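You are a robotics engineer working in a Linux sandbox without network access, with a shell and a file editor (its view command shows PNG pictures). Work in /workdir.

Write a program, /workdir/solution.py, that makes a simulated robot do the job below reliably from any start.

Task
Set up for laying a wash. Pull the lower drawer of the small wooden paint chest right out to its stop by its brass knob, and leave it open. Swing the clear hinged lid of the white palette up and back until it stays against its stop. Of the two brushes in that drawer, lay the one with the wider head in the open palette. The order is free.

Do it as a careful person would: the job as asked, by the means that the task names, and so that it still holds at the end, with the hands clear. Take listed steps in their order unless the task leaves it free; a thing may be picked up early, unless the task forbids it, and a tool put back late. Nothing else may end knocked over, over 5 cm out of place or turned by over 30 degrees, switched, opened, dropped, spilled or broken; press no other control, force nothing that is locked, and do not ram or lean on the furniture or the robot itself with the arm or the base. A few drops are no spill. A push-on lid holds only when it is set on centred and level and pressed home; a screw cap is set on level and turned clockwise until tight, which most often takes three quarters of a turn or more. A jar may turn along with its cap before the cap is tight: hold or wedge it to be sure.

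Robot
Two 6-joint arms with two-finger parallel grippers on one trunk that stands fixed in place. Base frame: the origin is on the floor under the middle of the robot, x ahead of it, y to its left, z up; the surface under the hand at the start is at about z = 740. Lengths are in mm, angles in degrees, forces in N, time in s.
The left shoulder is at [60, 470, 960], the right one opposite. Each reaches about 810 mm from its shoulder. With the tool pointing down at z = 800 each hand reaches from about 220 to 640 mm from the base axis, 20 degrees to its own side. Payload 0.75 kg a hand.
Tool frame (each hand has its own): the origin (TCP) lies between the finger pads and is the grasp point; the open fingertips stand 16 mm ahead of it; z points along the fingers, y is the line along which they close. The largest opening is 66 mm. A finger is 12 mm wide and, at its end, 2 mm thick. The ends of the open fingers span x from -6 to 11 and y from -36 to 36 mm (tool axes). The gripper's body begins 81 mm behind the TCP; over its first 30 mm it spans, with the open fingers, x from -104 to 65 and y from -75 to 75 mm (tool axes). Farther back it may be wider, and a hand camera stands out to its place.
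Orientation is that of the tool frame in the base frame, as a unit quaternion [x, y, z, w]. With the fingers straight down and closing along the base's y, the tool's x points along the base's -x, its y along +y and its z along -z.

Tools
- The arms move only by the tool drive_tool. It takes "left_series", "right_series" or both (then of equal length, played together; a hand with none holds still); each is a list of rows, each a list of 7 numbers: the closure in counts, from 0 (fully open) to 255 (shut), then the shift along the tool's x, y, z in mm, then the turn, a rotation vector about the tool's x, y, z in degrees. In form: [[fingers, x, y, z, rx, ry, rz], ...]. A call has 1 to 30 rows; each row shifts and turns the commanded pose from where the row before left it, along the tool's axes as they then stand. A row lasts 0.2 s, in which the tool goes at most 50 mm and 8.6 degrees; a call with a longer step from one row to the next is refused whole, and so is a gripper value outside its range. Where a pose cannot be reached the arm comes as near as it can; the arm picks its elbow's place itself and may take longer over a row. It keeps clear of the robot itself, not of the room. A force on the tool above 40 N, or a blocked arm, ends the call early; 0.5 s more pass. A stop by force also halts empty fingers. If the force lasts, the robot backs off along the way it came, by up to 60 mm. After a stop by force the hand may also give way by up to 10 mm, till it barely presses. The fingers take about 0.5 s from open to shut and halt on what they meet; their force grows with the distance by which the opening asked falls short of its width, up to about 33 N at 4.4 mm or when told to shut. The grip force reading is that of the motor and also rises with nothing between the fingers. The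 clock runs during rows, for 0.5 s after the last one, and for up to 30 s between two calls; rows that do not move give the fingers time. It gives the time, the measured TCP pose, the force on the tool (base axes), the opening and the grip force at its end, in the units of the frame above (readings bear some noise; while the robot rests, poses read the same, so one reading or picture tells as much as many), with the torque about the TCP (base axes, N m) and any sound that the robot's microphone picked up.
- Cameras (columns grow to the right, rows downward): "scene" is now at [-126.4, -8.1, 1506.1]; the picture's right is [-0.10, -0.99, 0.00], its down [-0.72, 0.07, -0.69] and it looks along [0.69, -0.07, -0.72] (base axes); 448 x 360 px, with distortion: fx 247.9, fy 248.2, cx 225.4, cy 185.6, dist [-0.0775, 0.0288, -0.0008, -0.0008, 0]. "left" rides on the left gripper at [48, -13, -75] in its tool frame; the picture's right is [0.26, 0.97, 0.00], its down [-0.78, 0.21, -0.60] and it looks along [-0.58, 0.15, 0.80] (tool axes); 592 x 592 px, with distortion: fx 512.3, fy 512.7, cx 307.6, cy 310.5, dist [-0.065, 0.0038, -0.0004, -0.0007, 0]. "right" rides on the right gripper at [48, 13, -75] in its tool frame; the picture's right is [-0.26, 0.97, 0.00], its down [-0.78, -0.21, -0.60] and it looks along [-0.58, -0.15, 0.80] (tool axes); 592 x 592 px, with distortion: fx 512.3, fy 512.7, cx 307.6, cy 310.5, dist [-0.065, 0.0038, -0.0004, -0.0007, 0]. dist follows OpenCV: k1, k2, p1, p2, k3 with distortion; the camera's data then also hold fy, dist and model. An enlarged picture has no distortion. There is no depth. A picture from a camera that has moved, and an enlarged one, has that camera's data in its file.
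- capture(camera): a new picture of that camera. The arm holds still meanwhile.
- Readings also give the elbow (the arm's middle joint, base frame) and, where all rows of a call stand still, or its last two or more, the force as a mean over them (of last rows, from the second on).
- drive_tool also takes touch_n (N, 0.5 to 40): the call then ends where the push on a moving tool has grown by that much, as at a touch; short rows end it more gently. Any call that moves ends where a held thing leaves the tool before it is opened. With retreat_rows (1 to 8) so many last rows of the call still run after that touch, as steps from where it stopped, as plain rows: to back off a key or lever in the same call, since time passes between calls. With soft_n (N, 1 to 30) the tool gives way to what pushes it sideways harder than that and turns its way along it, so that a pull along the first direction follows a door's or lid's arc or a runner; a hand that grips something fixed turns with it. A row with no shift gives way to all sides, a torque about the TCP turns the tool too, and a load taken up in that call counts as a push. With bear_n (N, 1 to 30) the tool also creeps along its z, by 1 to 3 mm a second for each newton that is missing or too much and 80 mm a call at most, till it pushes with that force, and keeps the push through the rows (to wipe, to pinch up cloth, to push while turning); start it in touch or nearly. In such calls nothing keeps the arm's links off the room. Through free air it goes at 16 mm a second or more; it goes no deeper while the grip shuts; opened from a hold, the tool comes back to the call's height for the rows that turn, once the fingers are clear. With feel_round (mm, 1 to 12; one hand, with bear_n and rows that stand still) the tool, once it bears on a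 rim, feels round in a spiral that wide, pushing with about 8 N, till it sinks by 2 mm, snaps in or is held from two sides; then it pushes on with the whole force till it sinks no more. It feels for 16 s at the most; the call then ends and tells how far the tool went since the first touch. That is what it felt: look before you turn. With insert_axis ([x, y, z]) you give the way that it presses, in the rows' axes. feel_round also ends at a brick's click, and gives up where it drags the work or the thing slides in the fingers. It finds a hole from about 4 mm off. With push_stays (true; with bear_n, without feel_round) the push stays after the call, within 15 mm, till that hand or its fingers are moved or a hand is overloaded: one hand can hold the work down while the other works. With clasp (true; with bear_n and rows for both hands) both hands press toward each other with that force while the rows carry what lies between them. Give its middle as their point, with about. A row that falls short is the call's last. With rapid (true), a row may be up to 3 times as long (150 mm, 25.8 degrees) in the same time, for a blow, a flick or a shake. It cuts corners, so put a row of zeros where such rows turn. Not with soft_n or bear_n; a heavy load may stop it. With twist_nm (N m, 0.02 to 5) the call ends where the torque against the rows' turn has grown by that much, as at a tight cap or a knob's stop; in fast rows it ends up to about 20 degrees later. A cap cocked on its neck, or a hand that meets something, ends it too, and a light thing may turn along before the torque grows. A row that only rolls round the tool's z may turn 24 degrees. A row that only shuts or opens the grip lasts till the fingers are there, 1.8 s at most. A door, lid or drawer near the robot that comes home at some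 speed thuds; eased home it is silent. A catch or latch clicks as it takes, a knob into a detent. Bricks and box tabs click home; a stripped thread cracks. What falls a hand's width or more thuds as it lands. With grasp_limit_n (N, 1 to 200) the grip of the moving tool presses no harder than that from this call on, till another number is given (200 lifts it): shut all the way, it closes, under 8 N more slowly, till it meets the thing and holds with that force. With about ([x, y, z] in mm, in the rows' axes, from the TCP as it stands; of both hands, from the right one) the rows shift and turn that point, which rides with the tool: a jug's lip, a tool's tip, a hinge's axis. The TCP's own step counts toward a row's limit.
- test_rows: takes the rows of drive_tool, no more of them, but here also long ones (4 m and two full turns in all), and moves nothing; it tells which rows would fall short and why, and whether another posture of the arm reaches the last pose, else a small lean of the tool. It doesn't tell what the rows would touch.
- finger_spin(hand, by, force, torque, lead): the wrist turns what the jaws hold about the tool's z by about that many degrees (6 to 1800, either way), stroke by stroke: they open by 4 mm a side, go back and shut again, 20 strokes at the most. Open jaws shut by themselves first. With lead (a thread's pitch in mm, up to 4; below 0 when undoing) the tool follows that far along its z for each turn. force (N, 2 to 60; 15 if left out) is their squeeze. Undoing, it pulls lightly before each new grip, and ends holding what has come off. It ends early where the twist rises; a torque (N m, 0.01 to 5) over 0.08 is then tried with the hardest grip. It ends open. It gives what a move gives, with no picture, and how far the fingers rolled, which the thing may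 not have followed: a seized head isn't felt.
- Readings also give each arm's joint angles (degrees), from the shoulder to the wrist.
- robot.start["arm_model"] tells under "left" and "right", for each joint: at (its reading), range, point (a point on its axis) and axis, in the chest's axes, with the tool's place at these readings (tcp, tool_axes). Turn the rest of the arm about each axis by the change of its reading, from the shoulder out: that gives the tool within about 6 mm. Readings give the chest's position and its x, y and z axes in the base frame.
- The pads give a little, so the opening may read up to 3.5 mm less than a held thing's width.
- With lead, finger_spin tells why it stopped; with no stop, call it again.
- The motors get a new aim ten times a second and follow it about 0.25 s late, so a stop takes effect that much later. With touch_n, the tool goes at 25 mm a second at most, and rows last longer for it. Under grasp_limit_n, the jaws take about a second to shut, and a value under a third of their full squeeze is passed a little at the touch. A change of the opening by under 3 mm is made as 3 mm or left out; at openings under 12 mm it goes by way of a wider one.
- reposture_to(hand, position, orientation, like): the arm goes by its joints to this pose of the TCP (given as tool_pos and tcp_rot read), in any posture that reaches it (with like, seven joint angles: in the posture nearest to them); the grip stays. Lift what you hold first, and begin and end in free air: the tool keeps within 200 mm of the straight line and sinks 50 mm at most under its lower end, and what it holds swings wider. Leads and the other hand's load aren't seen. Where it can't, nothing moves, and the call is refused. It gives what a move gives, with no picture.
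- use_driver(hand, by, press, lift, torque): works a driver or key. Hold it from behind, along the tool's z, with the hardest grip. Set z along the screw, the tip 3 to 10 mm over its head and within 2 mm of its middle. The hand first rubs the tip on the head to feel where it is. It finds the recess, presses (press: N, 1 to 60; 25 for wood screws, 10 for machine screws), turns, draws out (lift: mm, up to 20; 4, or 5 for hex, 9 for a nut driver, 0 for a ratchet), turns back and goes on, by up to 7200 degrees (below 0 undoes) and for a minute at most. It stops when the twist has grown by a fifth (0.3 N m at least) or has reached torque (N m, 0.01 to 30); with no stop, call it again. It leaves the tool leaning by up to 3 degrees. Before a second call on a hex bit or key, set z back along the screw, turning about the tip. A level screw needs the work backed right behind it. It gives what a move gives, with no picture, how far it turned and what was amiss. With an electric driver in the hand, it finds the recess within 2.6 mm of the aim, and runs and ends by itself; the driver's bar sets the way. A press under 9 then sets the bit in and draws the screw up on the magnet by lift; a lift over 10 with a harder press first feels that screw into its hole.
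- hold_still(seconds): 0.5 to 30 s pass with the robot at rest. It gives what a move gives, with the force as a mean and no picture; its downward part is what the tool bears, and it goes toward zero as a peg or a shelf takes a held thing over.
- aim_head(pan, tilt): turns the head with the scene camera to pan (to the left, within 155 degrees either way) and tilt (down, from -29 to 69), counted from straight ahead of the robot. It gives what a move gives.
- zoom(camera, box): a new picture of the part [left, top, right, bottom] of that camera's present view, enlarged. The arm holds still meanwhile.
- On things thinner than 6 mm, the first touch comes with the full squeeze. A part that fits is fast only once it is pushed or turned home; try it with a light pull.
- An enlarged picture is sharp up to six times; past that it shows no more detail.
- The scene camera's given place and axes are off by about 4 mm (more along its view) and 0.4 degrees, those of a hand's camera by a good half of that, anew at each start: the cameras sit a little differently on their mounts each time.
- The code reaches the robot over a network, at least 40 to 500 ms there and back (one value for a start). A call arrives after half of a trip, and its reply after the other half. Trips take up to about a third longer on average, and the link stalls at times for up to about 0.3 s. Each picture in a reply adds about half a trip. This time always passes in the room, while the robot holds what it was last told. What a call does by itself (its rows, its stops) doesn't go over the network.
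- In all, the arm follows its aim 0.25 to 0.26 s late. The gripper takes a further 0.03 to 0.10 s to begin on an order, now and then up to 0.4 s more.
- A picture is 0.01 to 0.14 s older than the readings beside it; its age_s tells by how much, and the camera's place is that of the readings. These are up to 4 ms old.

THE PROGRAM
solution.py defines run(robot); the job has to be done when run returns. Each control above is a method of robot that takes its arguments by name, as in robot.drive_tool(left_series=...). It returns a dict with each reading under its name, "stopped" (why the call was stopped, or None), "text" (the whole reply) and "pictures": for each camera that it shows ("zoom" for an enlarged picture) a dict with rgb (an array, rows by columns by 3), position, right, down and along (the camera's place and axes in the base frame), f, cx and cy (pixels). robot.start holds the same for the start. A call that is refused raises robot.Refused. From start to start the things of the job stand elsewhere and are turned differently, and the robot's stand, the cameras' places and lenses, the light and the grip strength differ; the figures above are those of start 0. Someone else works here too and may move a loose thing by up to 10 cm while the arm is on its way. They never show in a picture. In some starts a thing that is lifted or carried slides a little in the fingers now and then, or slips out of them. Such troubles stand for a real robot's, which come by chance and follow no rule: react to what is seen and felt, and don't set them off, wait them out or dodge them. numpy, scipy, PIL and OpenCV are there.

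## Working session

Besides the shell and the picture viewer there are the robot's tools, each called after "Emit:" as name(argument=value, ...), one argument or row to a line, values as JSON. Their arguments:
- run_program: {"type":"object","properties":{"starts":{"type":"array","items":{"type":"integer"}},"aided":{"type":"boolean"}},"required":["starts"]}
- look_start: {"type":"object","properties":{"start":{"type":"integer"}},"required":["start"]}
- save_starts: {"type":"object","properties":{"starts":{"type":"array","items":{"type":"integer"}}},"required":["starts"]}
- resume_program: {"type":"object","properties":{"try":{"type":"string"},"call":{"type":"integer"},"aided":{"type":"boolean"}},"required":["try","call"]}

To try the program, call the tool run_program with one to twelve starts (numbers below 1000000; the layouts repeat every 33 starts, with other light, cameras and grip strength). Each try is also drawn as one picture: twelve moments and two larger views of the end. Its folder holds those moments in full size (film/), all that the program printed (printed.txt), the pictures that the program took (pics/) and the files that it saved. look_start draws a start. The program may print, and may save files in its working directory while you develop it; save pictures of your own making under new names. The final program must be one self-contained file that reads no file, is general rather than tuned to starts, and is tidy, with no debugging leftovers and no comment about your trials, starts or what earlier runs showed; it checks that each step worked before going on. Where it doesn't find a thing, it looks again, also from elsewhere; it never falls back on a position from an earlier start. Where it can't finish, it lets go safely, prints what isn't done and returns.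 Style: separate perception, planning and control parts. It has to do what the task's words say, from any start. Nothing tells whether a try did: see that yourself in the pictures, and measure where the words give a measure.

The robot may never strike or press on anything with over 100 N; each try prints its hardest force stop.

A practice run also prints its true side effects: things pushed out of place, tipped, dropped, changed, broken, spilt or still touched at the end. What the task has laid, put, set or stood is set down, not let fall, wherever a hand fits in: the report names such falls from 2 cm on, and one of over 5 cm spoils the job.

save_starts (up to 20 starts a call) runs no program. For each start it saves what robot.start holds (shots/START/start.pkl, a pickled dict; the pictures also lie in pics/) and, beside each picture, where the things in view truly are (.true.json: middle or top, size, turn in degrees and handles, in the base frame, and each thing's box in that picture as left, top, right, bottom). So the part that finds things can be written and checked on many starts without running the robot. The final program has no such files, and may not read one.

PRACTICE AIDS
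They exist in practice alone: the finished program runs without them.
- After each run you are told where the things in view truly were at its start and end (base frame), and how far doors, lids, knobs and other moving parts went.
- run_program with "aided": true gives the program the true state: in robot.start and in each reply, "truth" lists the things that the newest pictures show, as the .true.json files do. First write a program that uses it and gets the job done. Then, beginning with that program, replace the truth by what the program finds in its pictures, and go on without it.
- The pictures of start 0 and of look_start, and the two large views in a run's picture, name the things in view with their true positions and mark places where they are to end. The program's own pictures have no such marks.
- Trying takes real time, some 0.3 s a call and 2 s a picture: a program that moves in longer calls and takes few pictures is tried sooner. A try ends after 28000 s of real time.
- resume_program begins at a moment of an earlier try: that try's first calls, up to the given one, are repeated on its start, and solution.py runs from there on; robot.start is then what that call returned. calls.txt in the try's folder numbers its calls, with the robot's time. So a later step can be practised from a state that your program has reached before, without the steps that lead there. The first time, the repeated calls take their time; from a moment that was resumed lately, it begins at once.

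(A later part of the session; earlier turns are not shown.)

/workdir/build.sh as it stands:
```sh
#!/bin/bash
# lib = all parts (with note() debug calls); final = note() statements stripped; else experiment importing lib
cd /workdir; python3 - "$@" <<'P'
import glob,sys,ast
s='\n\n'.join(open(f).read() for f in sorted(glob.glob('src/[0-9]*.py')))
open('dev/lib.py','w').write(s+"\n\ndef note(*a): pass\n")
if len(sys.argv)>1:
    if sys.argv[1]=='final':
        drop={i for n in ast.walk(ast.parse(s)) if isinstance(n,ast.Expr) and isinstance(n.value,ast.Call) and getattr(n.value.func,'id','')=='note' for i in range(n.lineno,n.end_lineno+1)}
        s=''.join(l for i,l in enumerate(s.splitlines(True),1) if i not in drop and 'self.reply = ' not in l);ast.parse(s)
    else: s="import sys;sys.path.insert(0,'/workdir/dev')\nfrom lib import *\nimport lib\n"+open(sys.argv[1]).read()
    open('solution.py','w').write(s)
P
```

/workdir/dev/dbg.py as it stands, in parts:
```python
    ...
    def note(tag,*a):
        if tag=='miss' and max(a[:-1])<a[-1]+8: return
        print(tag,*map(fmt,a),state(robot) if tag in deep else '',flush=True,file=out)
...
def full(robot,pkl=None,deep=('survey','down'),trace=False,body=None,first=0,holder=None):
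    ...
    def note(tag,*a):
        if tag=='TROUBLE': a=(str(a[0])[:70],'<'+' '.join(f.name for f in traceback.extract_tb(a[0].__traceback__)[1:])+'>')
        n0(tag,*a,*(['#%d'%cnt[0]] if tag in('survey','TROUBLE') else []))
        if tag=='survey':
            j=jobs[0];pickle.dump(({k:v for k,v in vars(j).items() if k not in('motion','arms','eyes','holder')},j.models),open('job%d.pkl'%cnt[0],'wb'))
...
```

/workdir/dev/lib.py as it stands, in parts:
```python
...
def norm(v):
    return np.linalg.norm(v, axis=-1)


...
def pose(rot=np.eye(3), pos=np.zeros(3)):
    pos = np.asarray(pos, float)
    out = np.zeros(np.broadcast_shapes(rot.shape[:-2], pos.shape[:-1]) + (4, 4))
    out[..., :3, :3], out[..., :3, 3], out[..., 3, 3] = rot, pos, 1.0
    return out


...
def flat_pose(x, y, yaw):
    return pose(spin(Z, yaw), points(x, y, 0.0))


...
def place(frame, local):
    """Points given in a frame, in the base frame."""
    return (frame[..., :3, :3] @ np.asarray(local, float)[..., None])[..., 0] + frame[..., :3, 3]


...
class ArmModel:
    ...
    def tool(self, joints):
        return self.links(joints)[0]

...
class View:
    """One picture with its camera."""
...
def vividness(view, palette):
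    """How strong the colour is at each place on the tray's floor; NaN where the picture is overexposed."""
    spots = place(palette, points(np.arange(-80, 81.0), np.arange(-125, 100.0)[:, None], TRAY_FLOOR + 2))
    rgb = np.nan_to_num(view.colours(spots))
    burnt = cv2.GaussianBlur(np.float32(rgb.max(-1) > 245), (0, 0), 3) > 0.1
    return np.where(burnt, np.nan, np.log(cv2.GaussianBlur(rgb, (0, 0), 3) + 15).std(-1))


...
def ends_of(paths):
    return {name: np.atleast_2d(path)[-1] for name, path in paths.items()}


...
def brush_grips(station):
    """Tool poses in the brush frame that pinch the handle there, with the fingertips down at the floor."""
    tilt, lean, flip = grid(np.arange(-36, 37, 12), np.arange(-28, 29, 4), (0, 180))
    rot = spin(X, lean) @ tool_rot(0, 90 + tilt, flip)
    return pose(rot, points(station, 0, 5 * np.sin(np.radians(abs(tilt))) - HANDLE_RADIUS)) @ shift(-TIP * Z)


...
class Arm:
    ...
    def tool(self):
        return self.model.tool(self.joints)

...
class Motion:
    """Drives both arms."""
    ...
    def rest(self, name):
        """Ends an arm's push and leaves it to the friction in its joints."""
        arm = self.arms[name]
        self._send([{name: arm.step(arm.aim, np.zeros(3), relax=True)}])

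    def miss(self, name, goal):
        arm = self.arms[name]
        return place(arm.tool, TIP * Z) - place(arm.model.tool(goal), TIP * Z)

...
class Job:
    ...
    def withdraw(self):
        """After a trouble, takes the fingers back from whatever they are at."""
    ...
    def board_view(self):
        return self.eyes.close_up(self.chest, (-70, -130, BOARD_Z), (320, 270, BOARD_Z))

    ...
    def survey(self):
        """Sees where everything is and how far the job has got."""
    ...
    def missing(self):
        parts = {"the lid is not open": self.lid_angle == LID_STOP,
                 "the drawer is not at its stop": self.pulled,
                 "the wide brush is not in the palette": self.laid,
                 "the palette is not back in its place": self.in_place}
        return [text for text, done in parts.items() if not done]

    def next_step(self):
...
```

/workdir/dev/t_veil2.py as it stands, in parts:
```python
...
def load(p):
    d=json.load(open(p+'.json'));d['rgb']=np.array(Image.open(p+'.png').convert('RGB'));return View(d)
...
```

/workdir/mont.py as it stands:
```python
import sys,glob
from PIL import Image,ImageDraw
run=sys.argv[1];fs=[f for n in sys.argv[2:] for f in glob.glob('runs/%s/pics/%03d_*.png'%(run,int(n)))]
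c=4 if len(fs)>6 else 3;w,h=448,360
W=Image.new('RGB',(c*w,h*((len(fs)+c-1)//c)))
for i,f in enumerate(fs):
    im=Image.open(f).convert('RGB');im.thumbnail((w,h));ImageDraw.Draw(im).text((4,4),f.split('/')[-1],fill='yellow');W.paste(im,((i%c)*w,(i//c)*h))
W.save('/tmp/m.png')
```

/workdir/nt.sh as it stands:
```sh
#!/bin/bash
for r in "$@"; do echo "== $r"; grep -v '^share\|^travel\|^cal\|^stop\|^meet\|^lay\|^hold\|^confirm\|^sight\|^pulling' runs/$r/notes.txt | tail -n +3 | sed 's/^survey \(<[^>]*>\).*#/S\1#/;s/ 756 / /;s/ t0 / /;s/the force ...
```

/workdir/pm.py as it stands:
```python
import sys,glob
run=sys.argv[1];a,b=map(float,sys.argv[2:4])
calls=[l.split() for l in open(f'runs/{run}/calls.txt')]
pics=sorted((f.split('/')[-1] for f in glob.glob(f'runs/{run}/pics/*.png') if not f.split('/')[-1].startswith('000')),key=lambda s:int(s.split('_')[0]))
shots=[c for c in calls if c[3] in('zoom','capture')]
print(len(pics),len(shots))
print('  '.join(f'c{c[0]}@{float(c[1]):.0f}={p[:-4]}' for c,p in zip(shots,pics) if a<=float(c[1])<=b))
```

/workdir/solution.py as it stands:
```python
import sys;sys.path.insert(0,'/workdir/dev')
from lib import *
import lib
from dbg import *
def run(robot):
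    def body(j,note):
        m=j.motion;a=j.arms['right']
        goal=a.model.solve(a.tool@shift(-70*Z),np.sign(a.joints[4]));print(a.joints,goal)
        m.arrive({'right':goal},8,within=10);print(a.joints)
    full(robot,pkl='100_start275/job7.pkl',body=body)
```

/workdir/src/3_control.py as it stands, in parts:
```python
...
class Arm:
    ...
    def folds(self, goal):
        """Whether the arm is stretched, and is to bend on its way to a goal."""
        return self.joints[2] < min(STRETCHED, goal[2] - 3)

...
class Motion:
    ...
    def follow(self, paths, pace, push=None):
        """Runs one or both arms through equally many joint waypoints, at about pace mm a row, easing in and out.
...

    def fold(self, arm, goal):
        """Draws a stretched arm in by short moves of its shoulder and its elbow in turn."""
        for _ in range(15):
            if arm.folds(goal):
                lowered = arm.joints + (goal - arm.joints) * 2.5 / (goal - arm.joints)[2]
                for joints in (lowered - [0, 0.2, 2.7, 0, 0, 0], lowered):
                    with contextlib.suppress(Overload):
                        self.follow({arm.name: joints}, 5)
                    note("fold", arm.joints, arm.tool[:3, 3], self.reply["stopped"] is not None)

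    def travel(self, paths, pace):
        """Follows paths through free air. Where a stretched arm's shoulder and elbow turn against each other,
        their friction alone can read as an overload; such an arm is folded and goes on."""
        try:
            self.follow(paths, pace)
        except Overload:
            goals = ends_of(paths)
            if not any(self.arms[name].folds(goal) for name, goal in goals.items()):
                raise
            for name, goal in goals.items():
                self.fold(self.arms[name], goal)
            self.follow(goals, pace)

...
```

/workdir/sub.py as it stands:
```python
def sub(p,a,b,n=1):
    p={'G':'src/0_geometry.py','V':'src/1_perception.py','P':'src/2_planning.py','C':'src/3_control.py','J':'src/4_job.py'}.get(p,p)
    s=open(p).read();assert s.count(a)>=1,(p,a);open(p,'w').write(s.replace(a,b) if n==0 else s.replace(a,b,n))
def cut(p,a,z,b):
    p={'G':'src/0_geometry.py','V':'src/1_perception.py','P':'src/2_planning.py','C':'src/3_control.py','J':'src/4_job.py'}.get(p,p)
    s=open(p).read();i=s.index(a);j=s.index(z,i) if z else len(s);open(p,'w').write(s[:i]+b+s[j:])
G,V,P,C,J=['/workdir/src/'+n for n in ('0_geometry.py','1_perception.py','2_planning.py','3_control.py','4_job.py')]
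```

```bash
cd /workdir && python3 - <<'E'
from sub import *
cut(C,'''    def fold(self, arm, goal):''','''            goals = ends_of(paths)
            if not any''','''    def fold(self, arm, goal):
        """Draws a stretched arm in by short moves, as a stop undoes most of the move that it ends."""
        for _ in range(25):
            if arm.folds(goal):
                with contextlib.suppress(Overload):
                    self.follow({arm.name: arm.joints + (goal - arm.joints) * 3 / (goal - arm.joints)[2]}, 8)
                note("fold", arm.joints, self.reply["stopped"] is not None)

    def travel(self, paths, pace):
        """Follows paths through free air. While a stretched arm folds, friction alone can read as an overload."""
        try:
            self.follow(paths, pace)
        except Overload:
''')
E
sed -n '/def fold(/,/def rest/p' src/3_control.py
cat > dev/e_tip.py <<'E'
from dbg import *
def run(robot):
    def body(j,note):
        j.palette=flat_pose(518,205,-78)
        import json
        from PIL import Image
        d=json.load(open('/workdir/runs/097_start275/pics/186_zoom.json'));d['rgb']=np.array(Image.open('/workdir/runs/097_start275/pics/186_zoom.png').convert('RGB'))
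        j.veiled=vividness(View(d),j.palette);j.lid_angle=109;j.palette=flat_pose(534,178,-69)
        j.travel=155;j.pulled=True;j.board=j.board_view()
        a=j.holder=j.arms['left'];a.opening=0
        b=j.palette@pose(np.eye(3),[0,0,0])
        t={x['name']:x for x in robot.capture(camera='scene')['truth']};print(t.get('wide wash brush'),a.tool)
        g=brush_grips(6);T=a.tool
        c=np.array(t['wide wash brush']['centre'],float);loc=place(np.linalg.inv(T),c);print(loc)
        j.grip=min(g,key=lambda k:norm(place(np.linalg.inv(k),[31,0,0])-loc));print(place(np.linalg.inv(j.grip),[31,0,0]))
        for _ in range(14):
            try:
                j.survey()
                if not j.missing(): break
                s=j.next_step();note('step',s.__name__);s()
            except Trouble as x: note('TROUBLE',x);j.withdraw()
        print(j.missing())
    full(robot,pkl='100_start275/job7.pkl',body=body)
E
./build.sh dev/e_tip.py
```

```text
    def fold(self, arm, goal):
        """Draws a stretched arm in by short moves, as a stop undoes most of the move that it ends."""
        for _ in range(25):
            if arm.folds(goal):
                with contextlib.suppress(Overload):
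                    self.follow({arm.name: arm.joints + (goal - arm.joints) * 3 / (goal - arm.joints)[2]}, 8)
                note("fold", arm.joints, self.reply["stopped"] is not None)

    def travel(self, paths, pace):
        """Follows paths through free air. While a stretched arm folds, friction alone can read as an overload."""
        try:
            self.follow(paths, pace)
        except Overload:
            goals = ends_of(paths)
            if not any(self.arms[name].folds(goal) for name, goal in goals.items()):
                raise
            for name, goal in goals.items():
                self.fold(self.arms[name], goal)
            self.follow(goals, pace)

    def arrive(self, paths, pace=12, within=1.2):
        """Follows paths through free air and corrects the end until the fingertips are there."""
        goals = ends_of(paths)
        for _ in range(4):
            with contextlib.suppress(Slip):
                self.travel(paths, pace)
            misses = {name: norm(self.miss(name, goal)) for name, goal in goals.items()}
            note("miss", *misses.values(), within)
            if max(misses.values()) > within + BLOCKED:
                raise Trouble("a hand is held up on its way")
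            paths = {name: goals[name] for name in goals if misses[name] > within}
            if not paths:
                break

    def rest(self, name):
```

Emit:
resume_program(
  try="097_start275",
  call=281,
  aided=true,
)

```text
start 275: the program ran to its end; ended at 1451 s after 224 calls; force stops 0; side effects: none; picture: runs/106_start275/film.png
truly, at the start (base frame, mm): lower paint drawer middle [834.0, -241.0, 769.0], slid to 0.0 (shut 0.0, open 155.0); palette lid middle [508.0, 198.0, 784.0], turned to -0.0 degrees (shut 0.0, open 109.0); palette middle [508.0, 201.0, 756.0], turned -87.0 degrees
truly, at the end (base frame, mm): lower paint drawer middle [679.0, -255.0, 769.0], slid to 154.2 (shut 0.0, open 155.0); palette lid middle [460.0, 337.0, 853.0], turned to 109.0 degrees (shut 0.0, open 109.0); wide wash brush middle [576.0, 153.0, 762.0], turned -8.0 degrees; palette middle [524.0, 169.0, 756.0], turned -69.0 degrees
truly, parts that move: lower paint drawer slides from 0 (shut) to 155 (open) mm: 0 at the start, 0 to 155 on the way, 154.2 at the end; palette lid turns from 0 (shut) to 109 (open) degrees: -0 at the start, -0 to 109 on the way, 109 at the end; upper paint drawer slides from 0 (shut) to 155 (open) mm: 0 at the start, 0 to 0 on the way, 0 at the end; bucket handle turns from -36 (shut) to 100 (open) degrees: -36 at the start, -36 to -36 on the way, -36 at the end
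{'name': 'wide wash brush', 'centre': [500.0, 172.0, 851.0], 'size': [209.0, 30.0, 11.0], 'yaw': -10.0, 'tilt': 151, 'foot_top_z': [834.0, 867.0]} [[ -1.    0.2  -0.  492.6]
 [  0.2   1.    0.  177. ]
 [  0.    0.   -1.  846.9]
 [  0.    0.    0.    1. ]]
[-8.1 -3.7 -4.1]
[-18.5  -0.8  -1.1]
[]
```

```bash
cd /workdir && ./nt.sh $(ls runs | tail -1)
```

```text
== 106_start275
step put_aside 
down [0.27 -0.21 0.80] T[523 176 y-69.0 lid 2.6 dr 154.2]
clear 98.8 
S<533 178 y-69.1>#26 T[523 176 y-69.0 lid 2.6 dr 154.2]
step work_on_lid 
pry [r22 l20] 20.0 [78.9 63.5] 
tilt 0.31 
clear 98.6 
S<534 177 y-70.9>#64 T[523 175 y-71.0 lid 2.6 dr 154.2]
step work_on_lid 
swing [r18 l13] 
clear 131.3 
S<533 171 y-69.2>#112 T[524 169 y-69.0 lid 109.0 dr 154.2]
brush 756.0 [<717 -233 y-84.0> 14.0] 
brush 744.0 
brush 756.0 [<717 -231 y-84.0> 12.0] 
brush 756.0 [<716 -229 y-84.0> 18.0] 
step move_brush 
TROUBLE no hand can get at the brush <move_brush pick plan_pick> #126 
clear 131.2 
S<533 171 y-69.2>#133 T[524 169 y-69.0 lid 109.0 dr 154.2]
brush 756.0 [<717 -233 y-84.0> 14.0] 
brush 744.0 
brush 756.0 [<717 -231 y-84.0> 12.0] 
brush 756.0 [<716 -229 y-84.0> 23.0] 
step move_brush 
TROUBLE no hand can get at the brush <move_brush pick plan_pick> #147 
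clear 132.0 
S<533 171 y-69.2>#154 T[524 169 y-69.0 lid 109.0 dr 154.2]
brush 756.0 [<717 -233 y-84.0> 14.0] 
brush 744.0 
brush 756.0 [<717 -231 y-84.0> 13.0] 
brush 756.0 [<716 -229 y-84.0> 12.0] 
brush 744.0 
brush 744.0 
brush 740.0 
brush 740.0 
brush 740.0 
brush 740.0 
brush 740.0 [<473 454 y178.0> 20.0] 
step move_brush 
pick l24 1.0 
floor [-5.5 0.72 0.63] 
down [-1.4 -0.89 2.2] T[524 169 y-69.0 lid 109.0 dr 154.2]
clear 131.5 
S<533 171 y-69.2>#219 T[524 169 y-69.0 lid 109.0 dr 154.2]
brush 756.0 [<717 -233 y-84.0> 14.0] 
brush 744.0 [<574 158 y-6.0> 24.0] 
```

```bash
cd /workdir; ls runs/106_start275/pics/*.png | awk -F/ '{print $NF}' | sort -n | tail -22 | tr '\n' ' '
```

```text
496_zoom.png 497_zoom.png 500_right.png 505_right.png 510_left.png 514_left.png 515_zoom.png 516_zoom.png 517_zoom.png 518_zoom.png 519_zoom.png 532_left.png 544_zoom.png 550_scene.png 557_zoom.png 558_zoom.png 559_zoom.png 560_zoom.png 561_zoom.png 562_scene.png 563_zoom.png 564_zoom.png 
```

```bash
cd /workdir && python3 mont.py 106_start275 519 532 544 557 564
```

```text
(no output)
```

View /tmp/m.png

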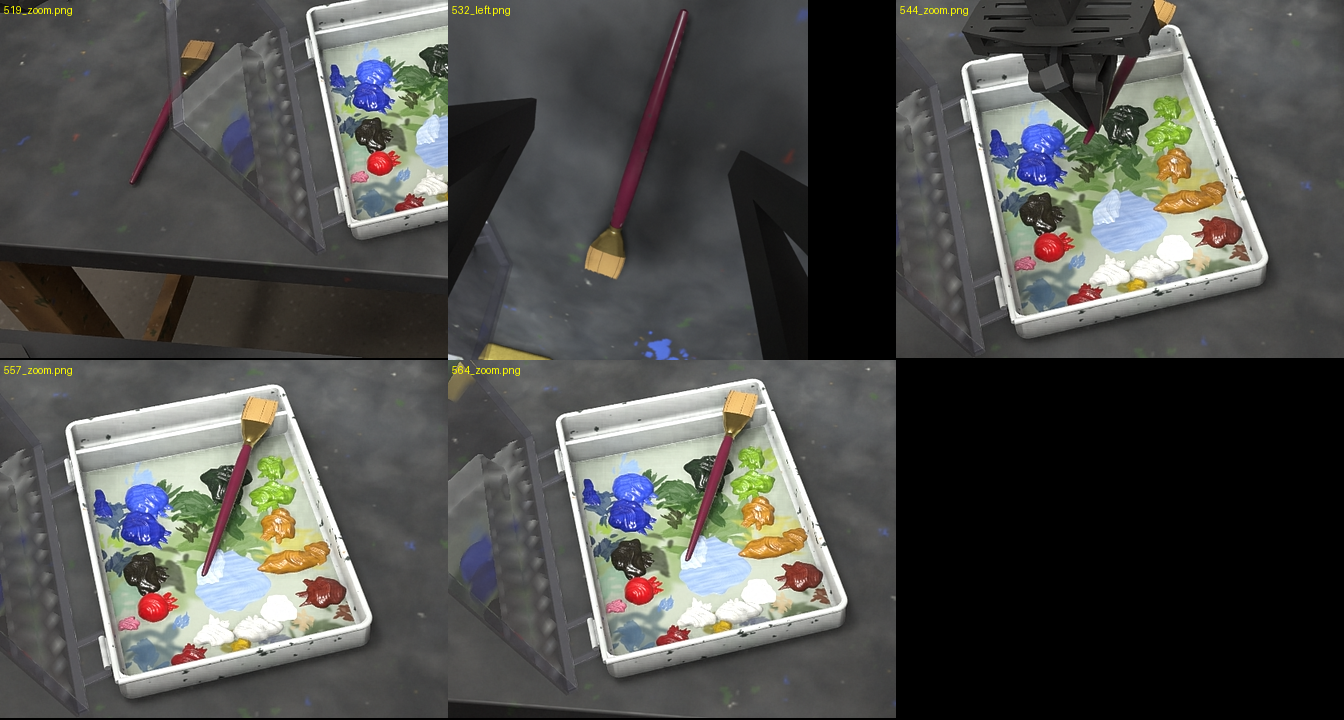

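```bash
cd /workdir && cat > dev/e_dr.py <<'E'
from dbg import *
def run(robot):
    f0=Motion.follow;j0=Motion.jaws;on=[0]
    def dr():
        t={x['name']:x for x in robot.capture(camera='scene').get('truth',[])}.get('lower paint drawer',{})
        return 'dr %s %s'%(t.get('now'),t.get('centre'))
    def who(): return [f.name+str(f.lineno) for f in traceback.extract_stack() if f.filename.endswith('lib.py') and f.name not in('run','arrive','travel','go','begin')][-1:]
    def f1(m,paths,pace,push=None):
        try: f0(m,paths,pace,push)
        finally:
            if on[0]: lib.note('F',*[x for n,p in paths.items() for x in (n[0],np.round(m.miss(n,np.atleast_2d(p)[-1])).astype(int).tolist(),m.arms[n].tool[:3,3],'w',m.arms[n].width)],who(),dr(),str(m.reply['stopped'])[:45])
    def j1(m,n,o):
        w=j0(m,n,o)
        if on[0]: lib.note('J',o,w,m.arms[n].tool[:3,3],who(),dr())
        return w
    Motion.follow=f1;Motion.jaws=j1
    for name in('pull','pick'):
        def wrapped(j,f=getattr(Job,name)):
            on[0]=1
            try: f(j)
            finally: on[0]=0
        setattr(Job,name,wrapped)
    full(robot)
E
./build.sh dev/e_dr.py
```

```text
(no output)
```

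Emit:
run_program(
  starts=[277,278,280,263],
  aided=true,
)

```text
start 277: the program ran to its end; ended at 970 s after 412 calls; force stops 0; side effects: none; picture: runs/107_start277/film.png
truly, at the start (base frame, mm): lower paint drawer middle [734.0, -191.0, 769.0], slid to 0.0 (shut 0.0, open 155.0); palette lid middle [390.0, 104.0, 784.0], turned to -0.0 degrees (shut 0.0, open 109.0); palette middle [387.0, 103.0, 756.0], turned 32.0 degrees
truly, at the end (base frame, mm): lower paint drawer middle [570.0, -205.0, 769.0], slid to 150.7 (shut 0.0, open 155.0); palette lid middle [221.0, 106.0, 853.0], turned to 109.0 degrees (shut 0.0, open 109.0); wide wash brush middle [402.0, 116.0, 752.0], turned -49.0 degrees; palette middle [399.0, 137.0, 756.0], turned 10.0 degrees
truly, parts that move: lower paint drawer slides from 0 (shut) to 155 (open) mm: 0 at the start, 0 to 155 on the way, 150.7 at the end; palette lid turns from 0 (shut) to 109 (open) degrees: -0 at the start, -0 to 109 on the way, 109 at the end; upper paint drawer slides from 0 (shut) to 155 (open) mm: 0 at the start, 0 to 0 on the way, 0 at the end; dryer switch slides from 0 (shut) to 12 (open) mm: 0 at the start, 0 to 0 on the way, 0 at the end
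Trouble: stopped in row 12 (right hand): the held thing left the tool; the commanded pose is now the measured one
Trouble: the chest came along with its drawer
Done.

start 278: the program ran to its end; ended at 1371 s after 531 calls; force stops 0; side effects: wash brush was dropped, not set down; wide wash brush was let fall 15 cm into its place; picture: runs/107_start278/film.png
truly, at the start (base frame, mm): lower paint drawer middle [735.0, -290.0, 769.0], slid to 0.0 (shut 0.0, open 155.0); palette lid middle [417.0, 100.0, 784.0], turned to -0.0 degrees (shut 0.0, open 109.0); palette middle [414.0, 99.0, 756.0], turned 28.0 degrees
truly, at the end (base frame, mm): lower paint drawer middle [578.0, -305.0, 769.0], slid to 152.9 (shut 0.0, open 155.0); palette lid middle [256.0, 11.0, 853.0], turned to 109.0 degrees (shut 0.0, open 109.0); wide wash brush middle [532.0, -294.0, 762.0], turned -91.0 degrees; palette middle [414.0, 98.0, 756.0], turned 29.0 degrees
truly, parts that move: lower paint drawer slides from 0 (shut) to 155 (open) mm: 0 at the start, 0 to 155 on the way, 152.9 at the end; palette lid turns from 0 (shut) to 109 (open) degrees: -0 at the start, -0 to 109 on the way, 109 at the end; upper paint drawer slides from 0 (shut) to 155 (open) mm: 0 at the start, 0 to 0 on the way, 0 at the end; easel frame turns from 0 (shut) to 7 (open) degrees: 0 at the start, 0 to 0 on the way, 0 at the end
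Trouble: stopped in row 1 (right hand): the held thing left the tool; the commanded pose is now the measured one
Trouble: stopped in row 8 (right hand): the held thing left the tool; the commanded pose is now the measured one
Trouble: the wide brush is not to be seen
Trouble: the wide brush is not to be seen
Trouble: the wide brush is not to be seen
Trouble: the wide brush is not to be seen
Trouble: the wide brush is not to be seen
Trouble: the wide brush is not to be seen
Trouble: the wide brush is not to be seen
Not done: the drawer is not at its stop; the wide brush is not in the palette

start 280: the program ran to its end; ended at 787 s after 317 calls; force stops 1, the hardest at 46 N; side effects: none; picture: runs/107_start280/film.png
truly, at the start (base frame, mm): lower paint drawer middle [784.0, -241.0, 769.0], slid to 0.0 (shut 0.0, open 155.0); palette lid middle [403.0, 29.0, 784.0], turned to -0.0 degrees (shut 0.0, open 109.0); palette middle [404.0, 32.0, 756.0], turned -110.0 degrees
truly, at the end (base frame, mm): lower paint drawer middle [630.0, -255.0, 769.0], slid to 152.7 (shut 0.0, open 155.0); palette lid middle [454.0, 204.0, 853.0], turned to 109.0 degrees (shut 0.0, open 109.0); wide wash brush middle [358.0, 49.0, 750.0], turned -53.0 degrees; palette middle [382.0, 39.0, 756.0], turned -114.0 degrees
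truly, parts that move: lower paint drawer slides from 0 (shut) to 155 (open) mm: 0 at the start, 0 to 155 on the way, 152.7 at the end; palette lid turns from 0 (shut) to 109 (open) degrees: -0 at the start, -0 to 109 on the way, 109 at the end; upper paint drawer slides from 0 (shut) to 155 (open) mm: 0 at the start, 0 to 0 on the way, 0 at the end; bucket handle turns from -36 (shut) to 100 (open) degrees: -36 at the start, -36 to -36 on the way, -36 at the end
Trouble: stopped in row 13 (left hand): the force on the tool passed its limit at 46 N (the readings are from after the stop); the commanded pose is now the measured one
Done.

start 263: the program ran to its end; ended at 900 s after 357 calls; force stops 0; side effects: none; picture: runs/107_start263/film.png
truly, at the start (base frame, mm): lower paint drawer middle [784.0, -191.0, 769.0], slid to 0.0 (shut 0.0, open 155.0); palette lid middle [444.0, 141.0, 784.0], turned to -0.0 degrees (shut 0.0, open 109.0); palette middle [444.0, 138.0, 756.0], turned 83.0 degrees
truly, at the end (base frame, mm): lower paint drawer middle [629.0, -206.0, 769.0], slid to 153.9 (shut 0.0, open 155.0); palette lid middle [478.0, -30.0, 853.0], turned to 109.0 degrees (shut 0.0, open 109.0); wide wash brush middle [456.0, 154.0, 750.0], turned 161.0 degrees; palette middle [442.0, 147.0, 756.0], turned 102.0 degrees
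truly, parts that move: lower paint drawer slides from 0 (shut) to 155 (open) mm: 0 at the start, 0 to 155 on the way, 153.9 at the end; palette lid turns from 0 (shut) to 109 (open) degrees: -0 at the start, -0 to 109 on the way, 109 at the end; upper paint drawer slides from 0 (shut) to 155 (open) mm: 0 at the start, 0 to 0 on the way, 0 at the end
Done.
```

```bash
cd /workdir && for s in 277 278 280 263; do echo == $s; grep '^F \|^J \|^pulling\|^stop\|TROUBLE\|^knob\|^pick' runs/107_start$s/notes.txt | sed 's/stopped in row//;s/ None $//;s/, 769.0//;s/(right hand): //' | cut -c1-150; done
```

```text
== 277
J 44.0 44.0 [296.5 -641.7 1079.9] [take_knob1868] dr 0.0 [734.0, -191.0] 
F r [1 1 0] [290.7 -645.7 1104.9] w 44.0 [take_knob1868] dr 0.0 [734.0, -191.0]
F r [-3 0 0] [525.8 -173.1 867.2] w 44.0 [take_knob1868] dr 0.0 [734.0, -191.0]
F r [0 2 0] [555.0 -204.6 809.0] w 44.0 [take_knob1868] dr 0.0 [734.0, -191.0]
F r [0 -2 -3] [554.6 -207.8 806.6] w 44.0 [take_knob1869] dr 0.0 [734.0, -191.0]
F r [1 1 1] [556.1 -205.2 810.1] w 44.0 [take_knob1869] dr 0.0 [734.0, -191.0]
F r [0 -1 0] [554.2 -206.6 808.7] w 44.0 [take_knob1869] dr 0.0 [734.0, -191.0]
F r [-1 0 2] [615.9 -203.3 785.1] w 44.0 [take_knob1876] dr 0.0 [734.0, -191.0]
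F r [1 -2 0] [617.9 -205.2 782.9] w 44.0 [take_knob1876] dr 0.0 [734.0, -191.0]
F r [0 3 0] [616.1 -200.5 783.2] w 44.0 [take_knob1876] dr 0.0 [734.0, -191.0]
F r [-1 -2 -2] [615.5 -205.7 780.6] w 44.0 [take_knob1876] dr 0.0 [734.0, -191.0]
J 0 19.2 [614.6 -206.1 779.5] [take_knob1877] dr -0.0 [734.0, -191.0] 
knob r27 [8.9 -1.4 2.1] 
F r [-2 -2 -8] [589.3 -207.4 774.9] w 0.00 [draw_to_stop1887] dr 17.0 [718.0, -192.0]  12 the held thin 
TROUBLE  12 the held thing left the tool; the comm <wrapped pull draw_to_stop f1 follow _send> #203 
J 44.0 44.0 [299.4 -638.5 1080.4] [take_knob1868] dr 16.9 [718.0, -192.0] 
F r [1 -2 -2] [514.7 -168.8 877.0] w 44.0 [take_knob1868] dr 16.9 [718.0, -192.0]
F r [-1 2 2] [542.1 -204.6 818.0] w 44.0 [take_knob1868] dr 16.9 [718.0, -192.0]
F r [1 -1 0] [543.8 -207.5 816.1] w 44.0 [take_knob1869] dr 16.9 [718.0, -192.0]
F r [0 1 0] [543.4 -205.6 816.1] w 44.0 [take_knob1869] dr 16.9 [718.0, -192.0]
F r [0 -2 -1] [599.9 -206.3 782.7] w 44.0 [take_knob1876] dr 16.9 [718.0, -192.0]
F r [2 1 3] [602.0 -204.0 786.0] w 44.0 [take_knob1876] dr 16.9 [718.0, -192.0]
F r [-2 -1 -3] [597.7 -206.0 781.0] w 44.0 [take_knob1876] dr 16.9 [718.0, -192.0]
F r [2 2 3] [602.0 -202.9 786.2] w 44.0 [take_knob1876] dr 16.9 [718.0, -192.0]
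J 0 21.3 [603.3 -206.3 786.1] [take_knob1877] dr 16.5 [718.0, -192.0] 
knob r28 [8.5 -1.9 2.5] 
F r [2 -2 2] [586.4 -207.6 785.8] w 21.3 [draw_to_stop1887] dr 33.4 [701.0, -193.0]
pulling 2 17.5 0.00 21.3 
F r [3 -2 2] [542.1 -211.5 785.4] w 21.3 [draw_to_stop1887] dr 77.7 [657.0, -197.0]
pulling 3 62.0 0.00 21.3 
F r [3 -3 2] [497.7 -215.2 785.2] w 21.3 [draw_to_stop1887] dr 122.2 [613.0, -200.0]
pulling 4 106.5 0.00 21.3 
F r [7 -4 2] [461.6 -219.7 785.3] w 21.3 [draw_to_stop1887] dr 155.0 [577.0, -204.0]
pulling 5 138.9 4.0 21.3 
F r [8 -5 2] [458.6 -220.5 785.1] w 21.3 [draw_to_stop1887] dr 155.0 [574.0, -205.0]
pulling 6 139.0 7.0 21.3 
F r [8 -6 2] [454.8 -221.8 785.2] w 21.3 [draw_to_stop1887] dr 155.0 [570.0, -206.0]
pulling 7 138.8 11.0 21.3 
F r [8 -6 2] [450.9 -222.3 785.3] w 21.3 [draw_to_stop1887] dr 155.0 [566.0, -206.0]
pulling 8 138.7 15.0 21.3 
TROUBLE the chest came along with its drawer <wrapped pull draw_to_stop> #247 
J 66.0 65.9 [299.1 -641.0 1083.1] [pick1921] dr 155.0 [566.0, -206.0] 
F r [-1 1 -2] [281.2 -638.3 1088.0] w 65.9 [pick1921] dr 155.0 [566.0, -206.0]
F r [0 1 0] [530.5 -213.1 862.5] w 65.9 [pick1921] dr 155.0 [566.0, -206.0]
F r [0 1 0] [530.5 -213.4 862.0] w 65.9 [pick1922] dr 155.0 [566.0, -206.0]
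pick r4 7.0 
J 24.0 24.0 [530.3 -213.4 861.9] [pick1928] dr 155.0 [566.0, -206.0] 
F r [-1 0 -1] [536.7 -213.6 796.1] w 24.0 [pick1929] dr 155.0 [566.0, -206.0]
F r [1 1 2] [538.8 -212.3 798.8] w 24.0 [pick1929] dr 155.0 [566.0, -206.0]
F r [-1 -2 -1] [536.9 -214.9 795.9] w 24.0 [pick1929] dr 155.0 [566.0, -206.0]
F r [2 1 1] [539.3 -212.6 797.7] w 24.0 [pick1929] dr 155.0 [566.0, -206.0]
F r [-2 -2 4] [536.3 -215.0 776.3] w 24.0 [pick1930] dr 154.9 [566.0, -206.0]
J 0 9.5 [535.9 -215.0 774.5] [pick1932] dr 153.0 [568.0, -206.0] 
F r [-1 0 -2] [536.8 -213.1 860.2] w 9.5 [pick1935] dr 152.9 [568.0, -206.0]
J 44.0 44.3 [303.0 -640.1 1080.0] [take_knob1868] dr 152.9 [568.0, -206.0] 
F r [-2 0 -1] [397.9 -184.6 860.8] w 44.3 [take_knob1868] dr 152.9 [568.0, -206.0]
F r [-1 0 1] [394.2 -217.6 816.8] w 44.3 [take_knob1868] dr 152.9 [568.0, -206.0]
F r [-1 -1 -2] [394.7 -218.3 814.5] w 44.3 [take_knob1869] dr 152.9 [568.0, -206.0]
F r [1 1 -1] [396.6 -216.3 815.4] w 44.3 [take_knob1869] dr 152.9 [568.0, -206.0]
F r [1 1 0] [396.9 -216.4 816.4] w 44.3 [take_knob1869] dr 152.9 [568.0, -206.0]
F r [-2 0 -1] [394.0 -216.7 815.8] w 44.3 [take_knob1869] dr 152.9 [568.0, -206.0]
F r [0 0 3] [450.5 -220.4 785.5] w 44.3 [take_knob1876] dr 152.9 [568.0, -206.0]
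F r [0 -2 -1] [449.8 -221.7 781.7] w 44.3 [take_knob1876] dr 152.9 [568.0, -206.0]
F r [1 2 1] [451.1 -218.5 783.8] w 44.3 [take_knob1876] dr 152.9 [568.0, -206.0]
F r [0 1 0] [450.2 -219.7 782.3] w 44.3 [take_knob1876] dr 152.9 [568.0, -206.0]
J 0 21.1 [451.0 -221.0 782.2] [take_knob1877] dr 152.8 [568.0, -205.0] 
knob r29 [6.2 -6.6 1.5] 
F r [-2 -1 -3] [448.6 -221.5 779.5] w 19.4 [draw_to_stop1887] dr 152.5 [568.0, -205.0]
pulling 2 142.0 1.4 19.4 
F r [-4 -2 -5] [446.3 -221.8 777.5] w 17.0 [draw_to_stop1887] dr 152.5 [568.0, -205.0]
pulling 3 144.3 1.4 17.0 
F r [-5 -2 -6] [445.8 -221.8 776.9] w 16.5 [draw_to_stop1887] dr 152.4 [568.0, -205.0]
pulling 4 144.8 1.4 16.5 
F r [7 -2 -9] [444.2 -223.0 773.5] w 0.00 [draw_to_stop1887] dr 150.8 [570.0, -205.0]  1 the held thing 
J 44.0 43.5 [444.5 -223.3 773.3] [pull1907] dr 150.7 [570.0, -205.0] 
F r [1 1 1] [403.1 -223.0 833.0] w 43.5 [pull1909] dr 150.7 [570.0, -205.0]
stop 141.0 141.0 
== 278
J 44.0 44.0 [297.1 -641.3 1082.7] [take_knob1868] dr 0.0 [735.0, -290.0] 
F r [3 -3 1] [569.9 -281.6 862.5] w 44.0 [take_knob1868] dr 0.0 [735.0, -290.0]
F r [0 0 -1] [586.0 -302.0 808.0] w 44.0 [take_knob1868] dr 0.0 [735.0, -290.0]
F r [1 0 0] [586.2 -302.0 809.2] w 44.0 [take_knob1869] dr 0.0 [735.0, -290.0]
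F r [-1 1 0] [635.0 -291.9 782.2] w 44.0 [take_knob1876] dr 0.0 [735.0, -290.0]
F r [1 0 1] [637.5 -293.2 782.8] w 44.0 [take_knob1876] dr 0.0 [735.0, -290.0]
F r [0 -1 0] [636.1 -293.8 782.4] w 44.0 [take_knob1876] dr 0.0 [735.0, -290.0]
J 0 21.3 [636.1 -293.6 782.6] [take_knob1877] dr 0.0 [735.0, -291.0] 
knob r28 [-2.2 5.5 1.2] 
F r [2 0 0] [613.1 -294.9 782.1] w 21.3 [draw_to_stop1887] dr 23.2 [711.0, -292.0]
pulling 2 28.1 0.00 21.3 
F r [3 -1 0] [569.5 -298.7 782.0] w 21.0 [draw_to_stop1887] dr 66.7 [668.0, -296.0]
pulling 3 71.9 0.00 21.0 
F r [3 0 -1] [524.4 -301.9 781.7] w 21.0 [draw_to_stop1887] dr 112.0 [623.0, -300.0]
pulling 4 117.1 0.00 21.0 
F r [2 0 -1] [484.0 -305.1 781.2] w 21.0 [draw_to_stop1887] dr 152.1 [583.0, -303.0]
pulling 5 157.7 0.00 21.0 
F r [3 -1 -1] [480.8 -305.6 781.1] w 21.0 [draw_to_stop1887] dr 155.0 [580.0, -303.0]
pulling 6 160.8 0.00 21.0 
F r [1 -1 -4] [474.7 -305.8 778.8] w 17.1 [draw_to_stop1887] dr 155.0 [580.0, -303.0]
pulling 7 166.9 0.00 17.1 
F r [2 -1 -4] [472.3 -306.5 778.6] w 16.0 [draw_to_stop1887] dr 155.0 [579.0, -304.0]
pulling 8 168.4 1.00 16.0 
F r [3 -2 -4] [468.5 -307.8 778.4] w 16.0 [draw_to_stop1887] dr 155.0 [575.0, -305.0]
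pulling 9 168.3 5.0 16.0 
TROUBLE  1 the held thing left the tool; the comma <wrapped pull rest _send> #189 
J 66.0 65.8 [296.6 -640.1 1082.4] [pick1921] dr 154.8 [576.0, -305.0] 
F r [0 0 -2] [555.7 -260.6 860.3] w 65.8 [pick1921] dr 154.8 [576.0, -305.0]
F r [0 0 -1] [555.2 -260.7 860.5] w 65.8 [pick1922] dr 154.8 [576.0, -305.0]
F r [-1 0 -1] [554.9 -260.0 860.5] w 65.8 [pick1922] dr 154.8 [576.0, -305.0]
F r [1 1 2] [556.9 -259.8 863.9] w 65.8 [pick1922] dr 154.8 [576.0, -305.0]
F r [-2 0 -2] [553.8 -260.6 860.2] w 65.8 [pick1922] dr 154.8 [576.0, -305.0]
pick r8 2.0 
J 24.0 23.5 [554.2 -261.0 860.5] [pick1928] dr 154.8 [576.0, -305.0] 
F r [1 1 1] [558.0 -259.5 797.7] w 23.5 [pick1929] dr 154.8 [576.0, -305.0]
F r [0 -1 1] [557.2 -260.8 797.5] w 23.5 [pick1929] dr 154.8 [576.0, -305.0]
F r [-2 -2 3] [555.9 -262.1 774.4] w 24.4 [pick1930] dr 154.7 [576.0, -305.0]
J 0 10.1 [556.0 -261.4 773.7] [pick1932] dr 153.0 [578.0, -305.0] 
F r [0 1 -1] [557.8 -259.0 861.3] w 10.1 [pick1935] dr 152.9 [578.0, -305.0]
TROUBLE  8 the held thing left the tool; the comma <move_brush hand_over begin go travel f1 follow _send> #217 
TROUBLE the wide brush is not to be seen <survey find_brush> #255 
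TROUBLE the wide brush is not to be seen <survey find_brush> #295 
TROUBLE the wide brush is not to be seen <survey find_brush> #335 
TROUBLE the wide brush is not to be seen <survey find_brush> #375 
TROUBLE the wide brush is not to be seen <survey find_brush> #415 
TROUBLE the wide brush is not to be seen <survey find_brush> #455 
TROUBLE the wide brush is not to be seen <survey find_brush> #495 
== 280
TROUBLE  13 (left hand): the force on the tool passed its limit  <work_on_lid unlatch pry squeeze f1 follow _send> #103 
J 44.0 44.0 [302.0 -641.2 1080.2] [take_knob1868] dr 0.0 [784.0, -241.0] 
F r [-4 1 -5] [601.7 -234.5 838.9] w 44.0 [take_knob1868] dr 0.0 [784.0, -241.0]
F r [1 0 2] [618.3 -255.5 811.3] w 44.0 [take_knob1868] dr 0.0 [784.0, -241.0]
F r [-1 0 -2] [616.2 -256.1 807.4] w 44.0 [take_knob1869] dr 0.0 [784.0, -241.0]
F r [0 1 1] [617.4 -255.1 809.8] w 44.0 [take_knob1869] dr 0.0 [784.0, -241.0]
F r [0 1 1] [671.8 -252.4 779.8] w 44.0 [take_knob1876] dr 0.0 [784.0, -241.0]
F r [0 0 0] [672.4 -253.7 778.9] w 44.0 [take_knob1876] dr 0.0 [784.0, -241.0]
J 0 21.2 [672.7 -253.6 779.3] [take_knob1877] dr -0.0 [784.0, -241.0] 
knob r25 [2.0 -2.1 -2.5] 
F r [1 0 1] [648.3 -255.6 779.6] w 21.2 [draw_to_stop1887] dr 24.2 [760.0, -243.0]
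pulling 2 24.9 0.00 21.2 
F r [2 1 1] [604.0 -258.8 779.9] w 21.2 [draw_to_stop1887] dr 68.4 [716.0, -246.0]
pulling 3 69.4 0.00 21.2 
F r [3 1 1] [559.8 -261.9 779.7] w 21.2 [draw_to_stop1887] dr 112.6 [672.0, -250.0]
pulling 4 113.6 0.00 21.2 
F r [3 1 2] [520.8 -264.9 780.1] w 21.2 [draw_to_stop1887] dr 151.5 [633.0, -253.0]
pulling 5 152.7 0.00 21.2 
F r [3 1 2] [516.7 -265.1 780.0] w 21.2 [draw_to_stop1887] dr 155.0 [630.0, -253.0]
pulling 6 156.8 0.00 21.2 
F r [6 -1 2] [515.1 -267.5 780.2] w 21.1 [draw_to_stop1887] dr 155.0 [628.0, -255.0]
pulling 7 156.6 2.2 21.1 
J 44.0 44.0 [512.4 -268.1 778.5] [pull1907] dr 155.0 [628.0, -255.0] 
F r [-1 -2 -7] [481.4 -270.7 822.0] w 44.0 [pull1909] dr 155.0 [628.0, -255.0]
stop 155.0 155.0 
J 66.0 66.0 [297.7 -640.7 1082.6] [pick1921] dr 155.0 [628.0, -255.0] 
F r [2 1 0] [609.0 -268.4 862.0] w 66.0 [pick1921] dr 155.0 [628.0, -255.0]
F r [-2 0 -2] [605.6 -269.3 859.9] w 66.0 [pick1922] dr 155.0 [628.0, -255.0]
F r [2 0 4] [608.9 -269.4 866.0] w 66.0 [pick1922] dr 155.0 [628.0, -255.0]
F r [-1 0 -1] [606.5 -269.4 861.8] w 66.0 [pick1922] dr 155.0 [628.0, -255.0]
pick r9 -1.0 
J 24.0 24.0 [606.1 -269.5 861.8] [pick1928] dr 155.0 [628.0, -255.0] 
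F r [-2 1 -2] [604.3 -268.7 795.1] w 24.0 [pick1929] dr 155.0 [628.0, -255.0]
F r [1 1 2] [607.6 -268.7 798.9] w 24.0 [pick1929] dr 155.0 [628.0, -255.0]
F r [0 0 0] [606.1 -269.7 797.7] w 24.0 [pick1929] dr 155.0 [628.0, -255.0]
F r [-1 0 1] [604.8 -270.0 773.7] w 24.3 [pick1930] dr 154.9 [628.0, -255.0]
J 0 9.4 [604.2 -270.1 771.8] [pick1932] dr 152.7 [630.0, -255.0] 
F r [0 0 -1] [606.0 -269.8 861.8] w 9.4 [pick1935] dr 152.7 [630.0, -255.0]
stop 153.0 155.0 
== 263
J 44.0 44.1 [297.6 -640.9 1083.8] [take_knob1868] dr 0.0 [784.0, -191.0] 
F r [1 0 2] [588.8 -168.3 879.0] w 44.1 [take_knob1868] dr 0.0 [784.0, -191.0]
F r [1 -1 -1] [613.5 -210.3 808.3] w 44.1 [take_knob1868] dr 0.0 [784.0, -191.0]
F r [-2 1 -4] [610.3 -208.4 805.3] w 44.1 [take_knob1869] dr 0.0 [784.0, -191.0]
F r [0 -1 0] [612.4 -210.5 808.9] w 44.1 [take_knob1869] dr 0.0 [784.0, -191.0]
F r [0 2 0] [612.3 -207.8 809.2] w 44.1 [take_knob1869] dr 0.0 [784.0, -191.0]
F r [0 0 0] [612.5 -209.6 809.4] w 44.1 [take_knob1869] dr 0.0 [784.0, -191.0]
F r [1 1 5] [668.6 -210.4 783.0] w 44.1 [take_knob1876] dr 0.0 [784.0, -191.0]
F r [1 1 1] [668.9 -209.7 778.8] w 44.1 [take_knob1876] dr 0.0 [784.0, -191.0]
F r [-2 -1 -3] [666.2 -212.5 774.5] w 44.1 [take_knob1876] dr 0.0 [784.0, -191.0]
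F r [1 0 1] [669.0 -210.7 778.9] w 44.1 [take_knob1876] dr 0.0 [784.0, -191.0]
J 0 18.9 [668.4 -208.7 778.9] [take_knob1877] dr 0.6 [784.0, -191.0] 
knob r26 [2.6 -6.2 -3.2] 
F r [-2 3 1] [641.0 -210.7 779.2] w 18.9 [draw_to_stop1887] dr 27.8 [757.0, -193.0]
pulling 2 27.6 0.00 18.9 
F r [-1 3 1] [597.0 -213.9 779.3] w 18.9 [draw_to_stop1887] dr 72.0 [713.0, -197.0]
pulling 3 71.7 0.00 18.9 
F r [0 4 2] [553.5 -217.0 779.3] w 18.9 [draw_to_stop1887] dr 115.5 [669.0, -201.0]
pulling 4 115.3 0.00 18.9 
F r [0 4 2] [513.5 -220.0 779.8] w 18.9 [draw_to_stop1887] dr 155.0 [630.0, -204.0]
pulling 5 155.4 0.00 18.9 
F r [3 1 2] [511.8 -222.8 779.8] w 18.9 [draw_to_stop1887] dr 155.0 [628.0, -206.0]
pulling 6 155.3 2.2 18.9 
J 44.0 44.1 [510.2 -225.2 777.9] [pull1907] dr 155.0 [628.0, -206.0] 
F r [-1 -2 -4] [477.2 -229.1 823.8] w 44.1 [pull1909] dr 155.0 [628.0, -206.0]
stop 155.0 155.0 
J 66.0 66.1 [296.3 -639.9 1083.3] [pick1921] dr 155.0 [628.0, -206.0] 
F r [-1 1 0] [601.9 -223.3 862.0] w 66.1 [pick1921] dr 155.0 [628.0, -206.0]
F r [-1 0 -2] [601.9 -224.4 860.3] w 66.1 [pick1922] dr 155.0 [628.0, -206.0]
F r [-2 0 0] [601.1 -225.2 862.4] w 66.1 [pick1922] dr 155.0 [628.0, -206.0]
F r [3 1 2] [605.9 -223.6 864.7] w 66.1 [pick1922] dr 155.0 [628.0, -206.0]
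F r [-5 -2 -5] [597.9 -226.3 857.5] w 66.1 [pick1922] dr 155.0 [628.0, -206.0]
pick r7 -6.0 
J 24.0 24.1 [598.4 -226.1 858.4] [pick1928] dr 155.0 [628.0, -206.0] 
F r [3 1 3] [600.1 -224.8 800.2] w 24.1 [pick1929] dr 155.0 [628.0, -206.0]
F r [-2 -1 -3] [594.9 -225.9 794.9] w 24.1 [pick1929] dr 155.0 [628.0, -206.0]
F r [3 1 4] [599.2 -224.7 801.1] w 24.1 [pick1929] dr 155.0 [628.0, -206.0]
F r [-2 -1 -2] [594.8 -226.7 795.5] w 24.1 [pick1929] dr 155.0 [628.0, -206.0]
F r [2 0 1] [598.2 -225.2 773.4] w 24.1 [pick1930] dr 154.9 [628.0, -206.0]
J 0 9.4 [597.4 -225.0 771.9] [pick1932] dr 153.9 [629.0, -206.0] 
F r [1 1 0] [597.5 -224.4 862.6] w 9.4 [pick1935] dr 153.9 [629.0, -206.0]
stop 155.0 155.0 
```

```bash
cd /workdir
python3 pm.py 107_start278 560 800; sed -n '205,222p' runs/107_start278/calls.txt | tr '\n' ';'; grep -n '^brush' runs/107_start278/notes.txt | head -20
```

```text
263 263
c194@561=228_scene  c195@561=229_zoom  c197@564=231_scene  c198@565=232_zoom  c200@568=234_scene  c201@569=235_zoom  c203@572=237_scene  c204@572=238_zoom  c212@599=246_zoom  c213@600=247_zoom  c214@600=248_zoom  c215@601=249_zoom  c216@602=250_zoom  c217@602=252_scene  c218@603=253_zoom  c220@606=255_scene  c223@616=258_scene  c225@619=260_scene  c227@622=262_scene  c229@625=264_scene  c231@628=266_scene  c232@628=267_right  c234@631=269_scene  c236@635=271_scene  c238@638=273_scene  c240@643=275_scene  c242@645=277_scene  c244@651=279_scene  c251@685=286_zoom  c252@686=288_zoom  c253@687=289_zoom  c254@687=290_zoom  c255@688=291_zoom  c256@688=292_scene  c257@689=293_zoom  c258@690=294_zoom  c262@701=298_right  c266@717=302_right  c269@727=306_left  c273@742=310_left  c274@743=311_zoom  c275@744=312_zoom  c276@745=313_zoom  c277@746=314_zoom  c278@747=315_zoom  c279@748=316_zoom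  c280@749=317_zoom  c281@750=318_zoom  c282@751=319_zoom  c283@752=320_zoom  c292@787=330_zoom  c293@788=331_zoom  c294@789=332_zoom  c295@789=333_zoom  c296@790=334_zoom  c297@790=335_scene  c298@791=336_zoom  c299@792=337_zoom
205 573.5 s drive_tool;206 576.0 s drive_tool;207 577.8 s drive_tool;208 582.2 s drive_tool;209 587.5 s drive_tool;210 592.8 s drive_tool;211 599.0 s drive_tool;212 599.3 s zoom;213 600.0 s zoom;214 600.5 s zoom;215 601.1 s zoom;216 601.9 s zoom;217 602.5 s capture;218 603.0 s zoom;219 606.0 s drive_tool;220 606.3 s capture;221 610.6 s drive_tool;222 615.5 s drive_tool;71:brush 756.0 [<555 -222 y-86.0> 19.0] [<619 -281 y-84.0> 14.0] 
96:brush 756.0 [<621 -281 y-84.0> 13.0] 
97:brush 744.0 
98:brush 756.0 [<624 -276 y-84.0> 13.0] [<551 -252 y-90.0> 9.4] 
99:brush 756.0 [<623 -272 y-86.0> 9.0] [<546 -253 y-92.0> 8.0] 
100:brush 744.0 
101:brush 744.0 
102:brush 740.0 
103:brush 740.0 
104:brush 740.0 
105:brush 740.0 
106:brush 740.0 
107:brush 740.0 
108:brush 740.0 
109:brush 740.0 
110:brush 740.0 
111:brush 740.0 
117:brush 756.0 [<621 -281 y-84.0> 13.0] 
118:brush 744.0 
119:brush 756.0 [<624 -276 y-84.0> 11.0] [<551 -254 y-90.0> 10.0] 
```

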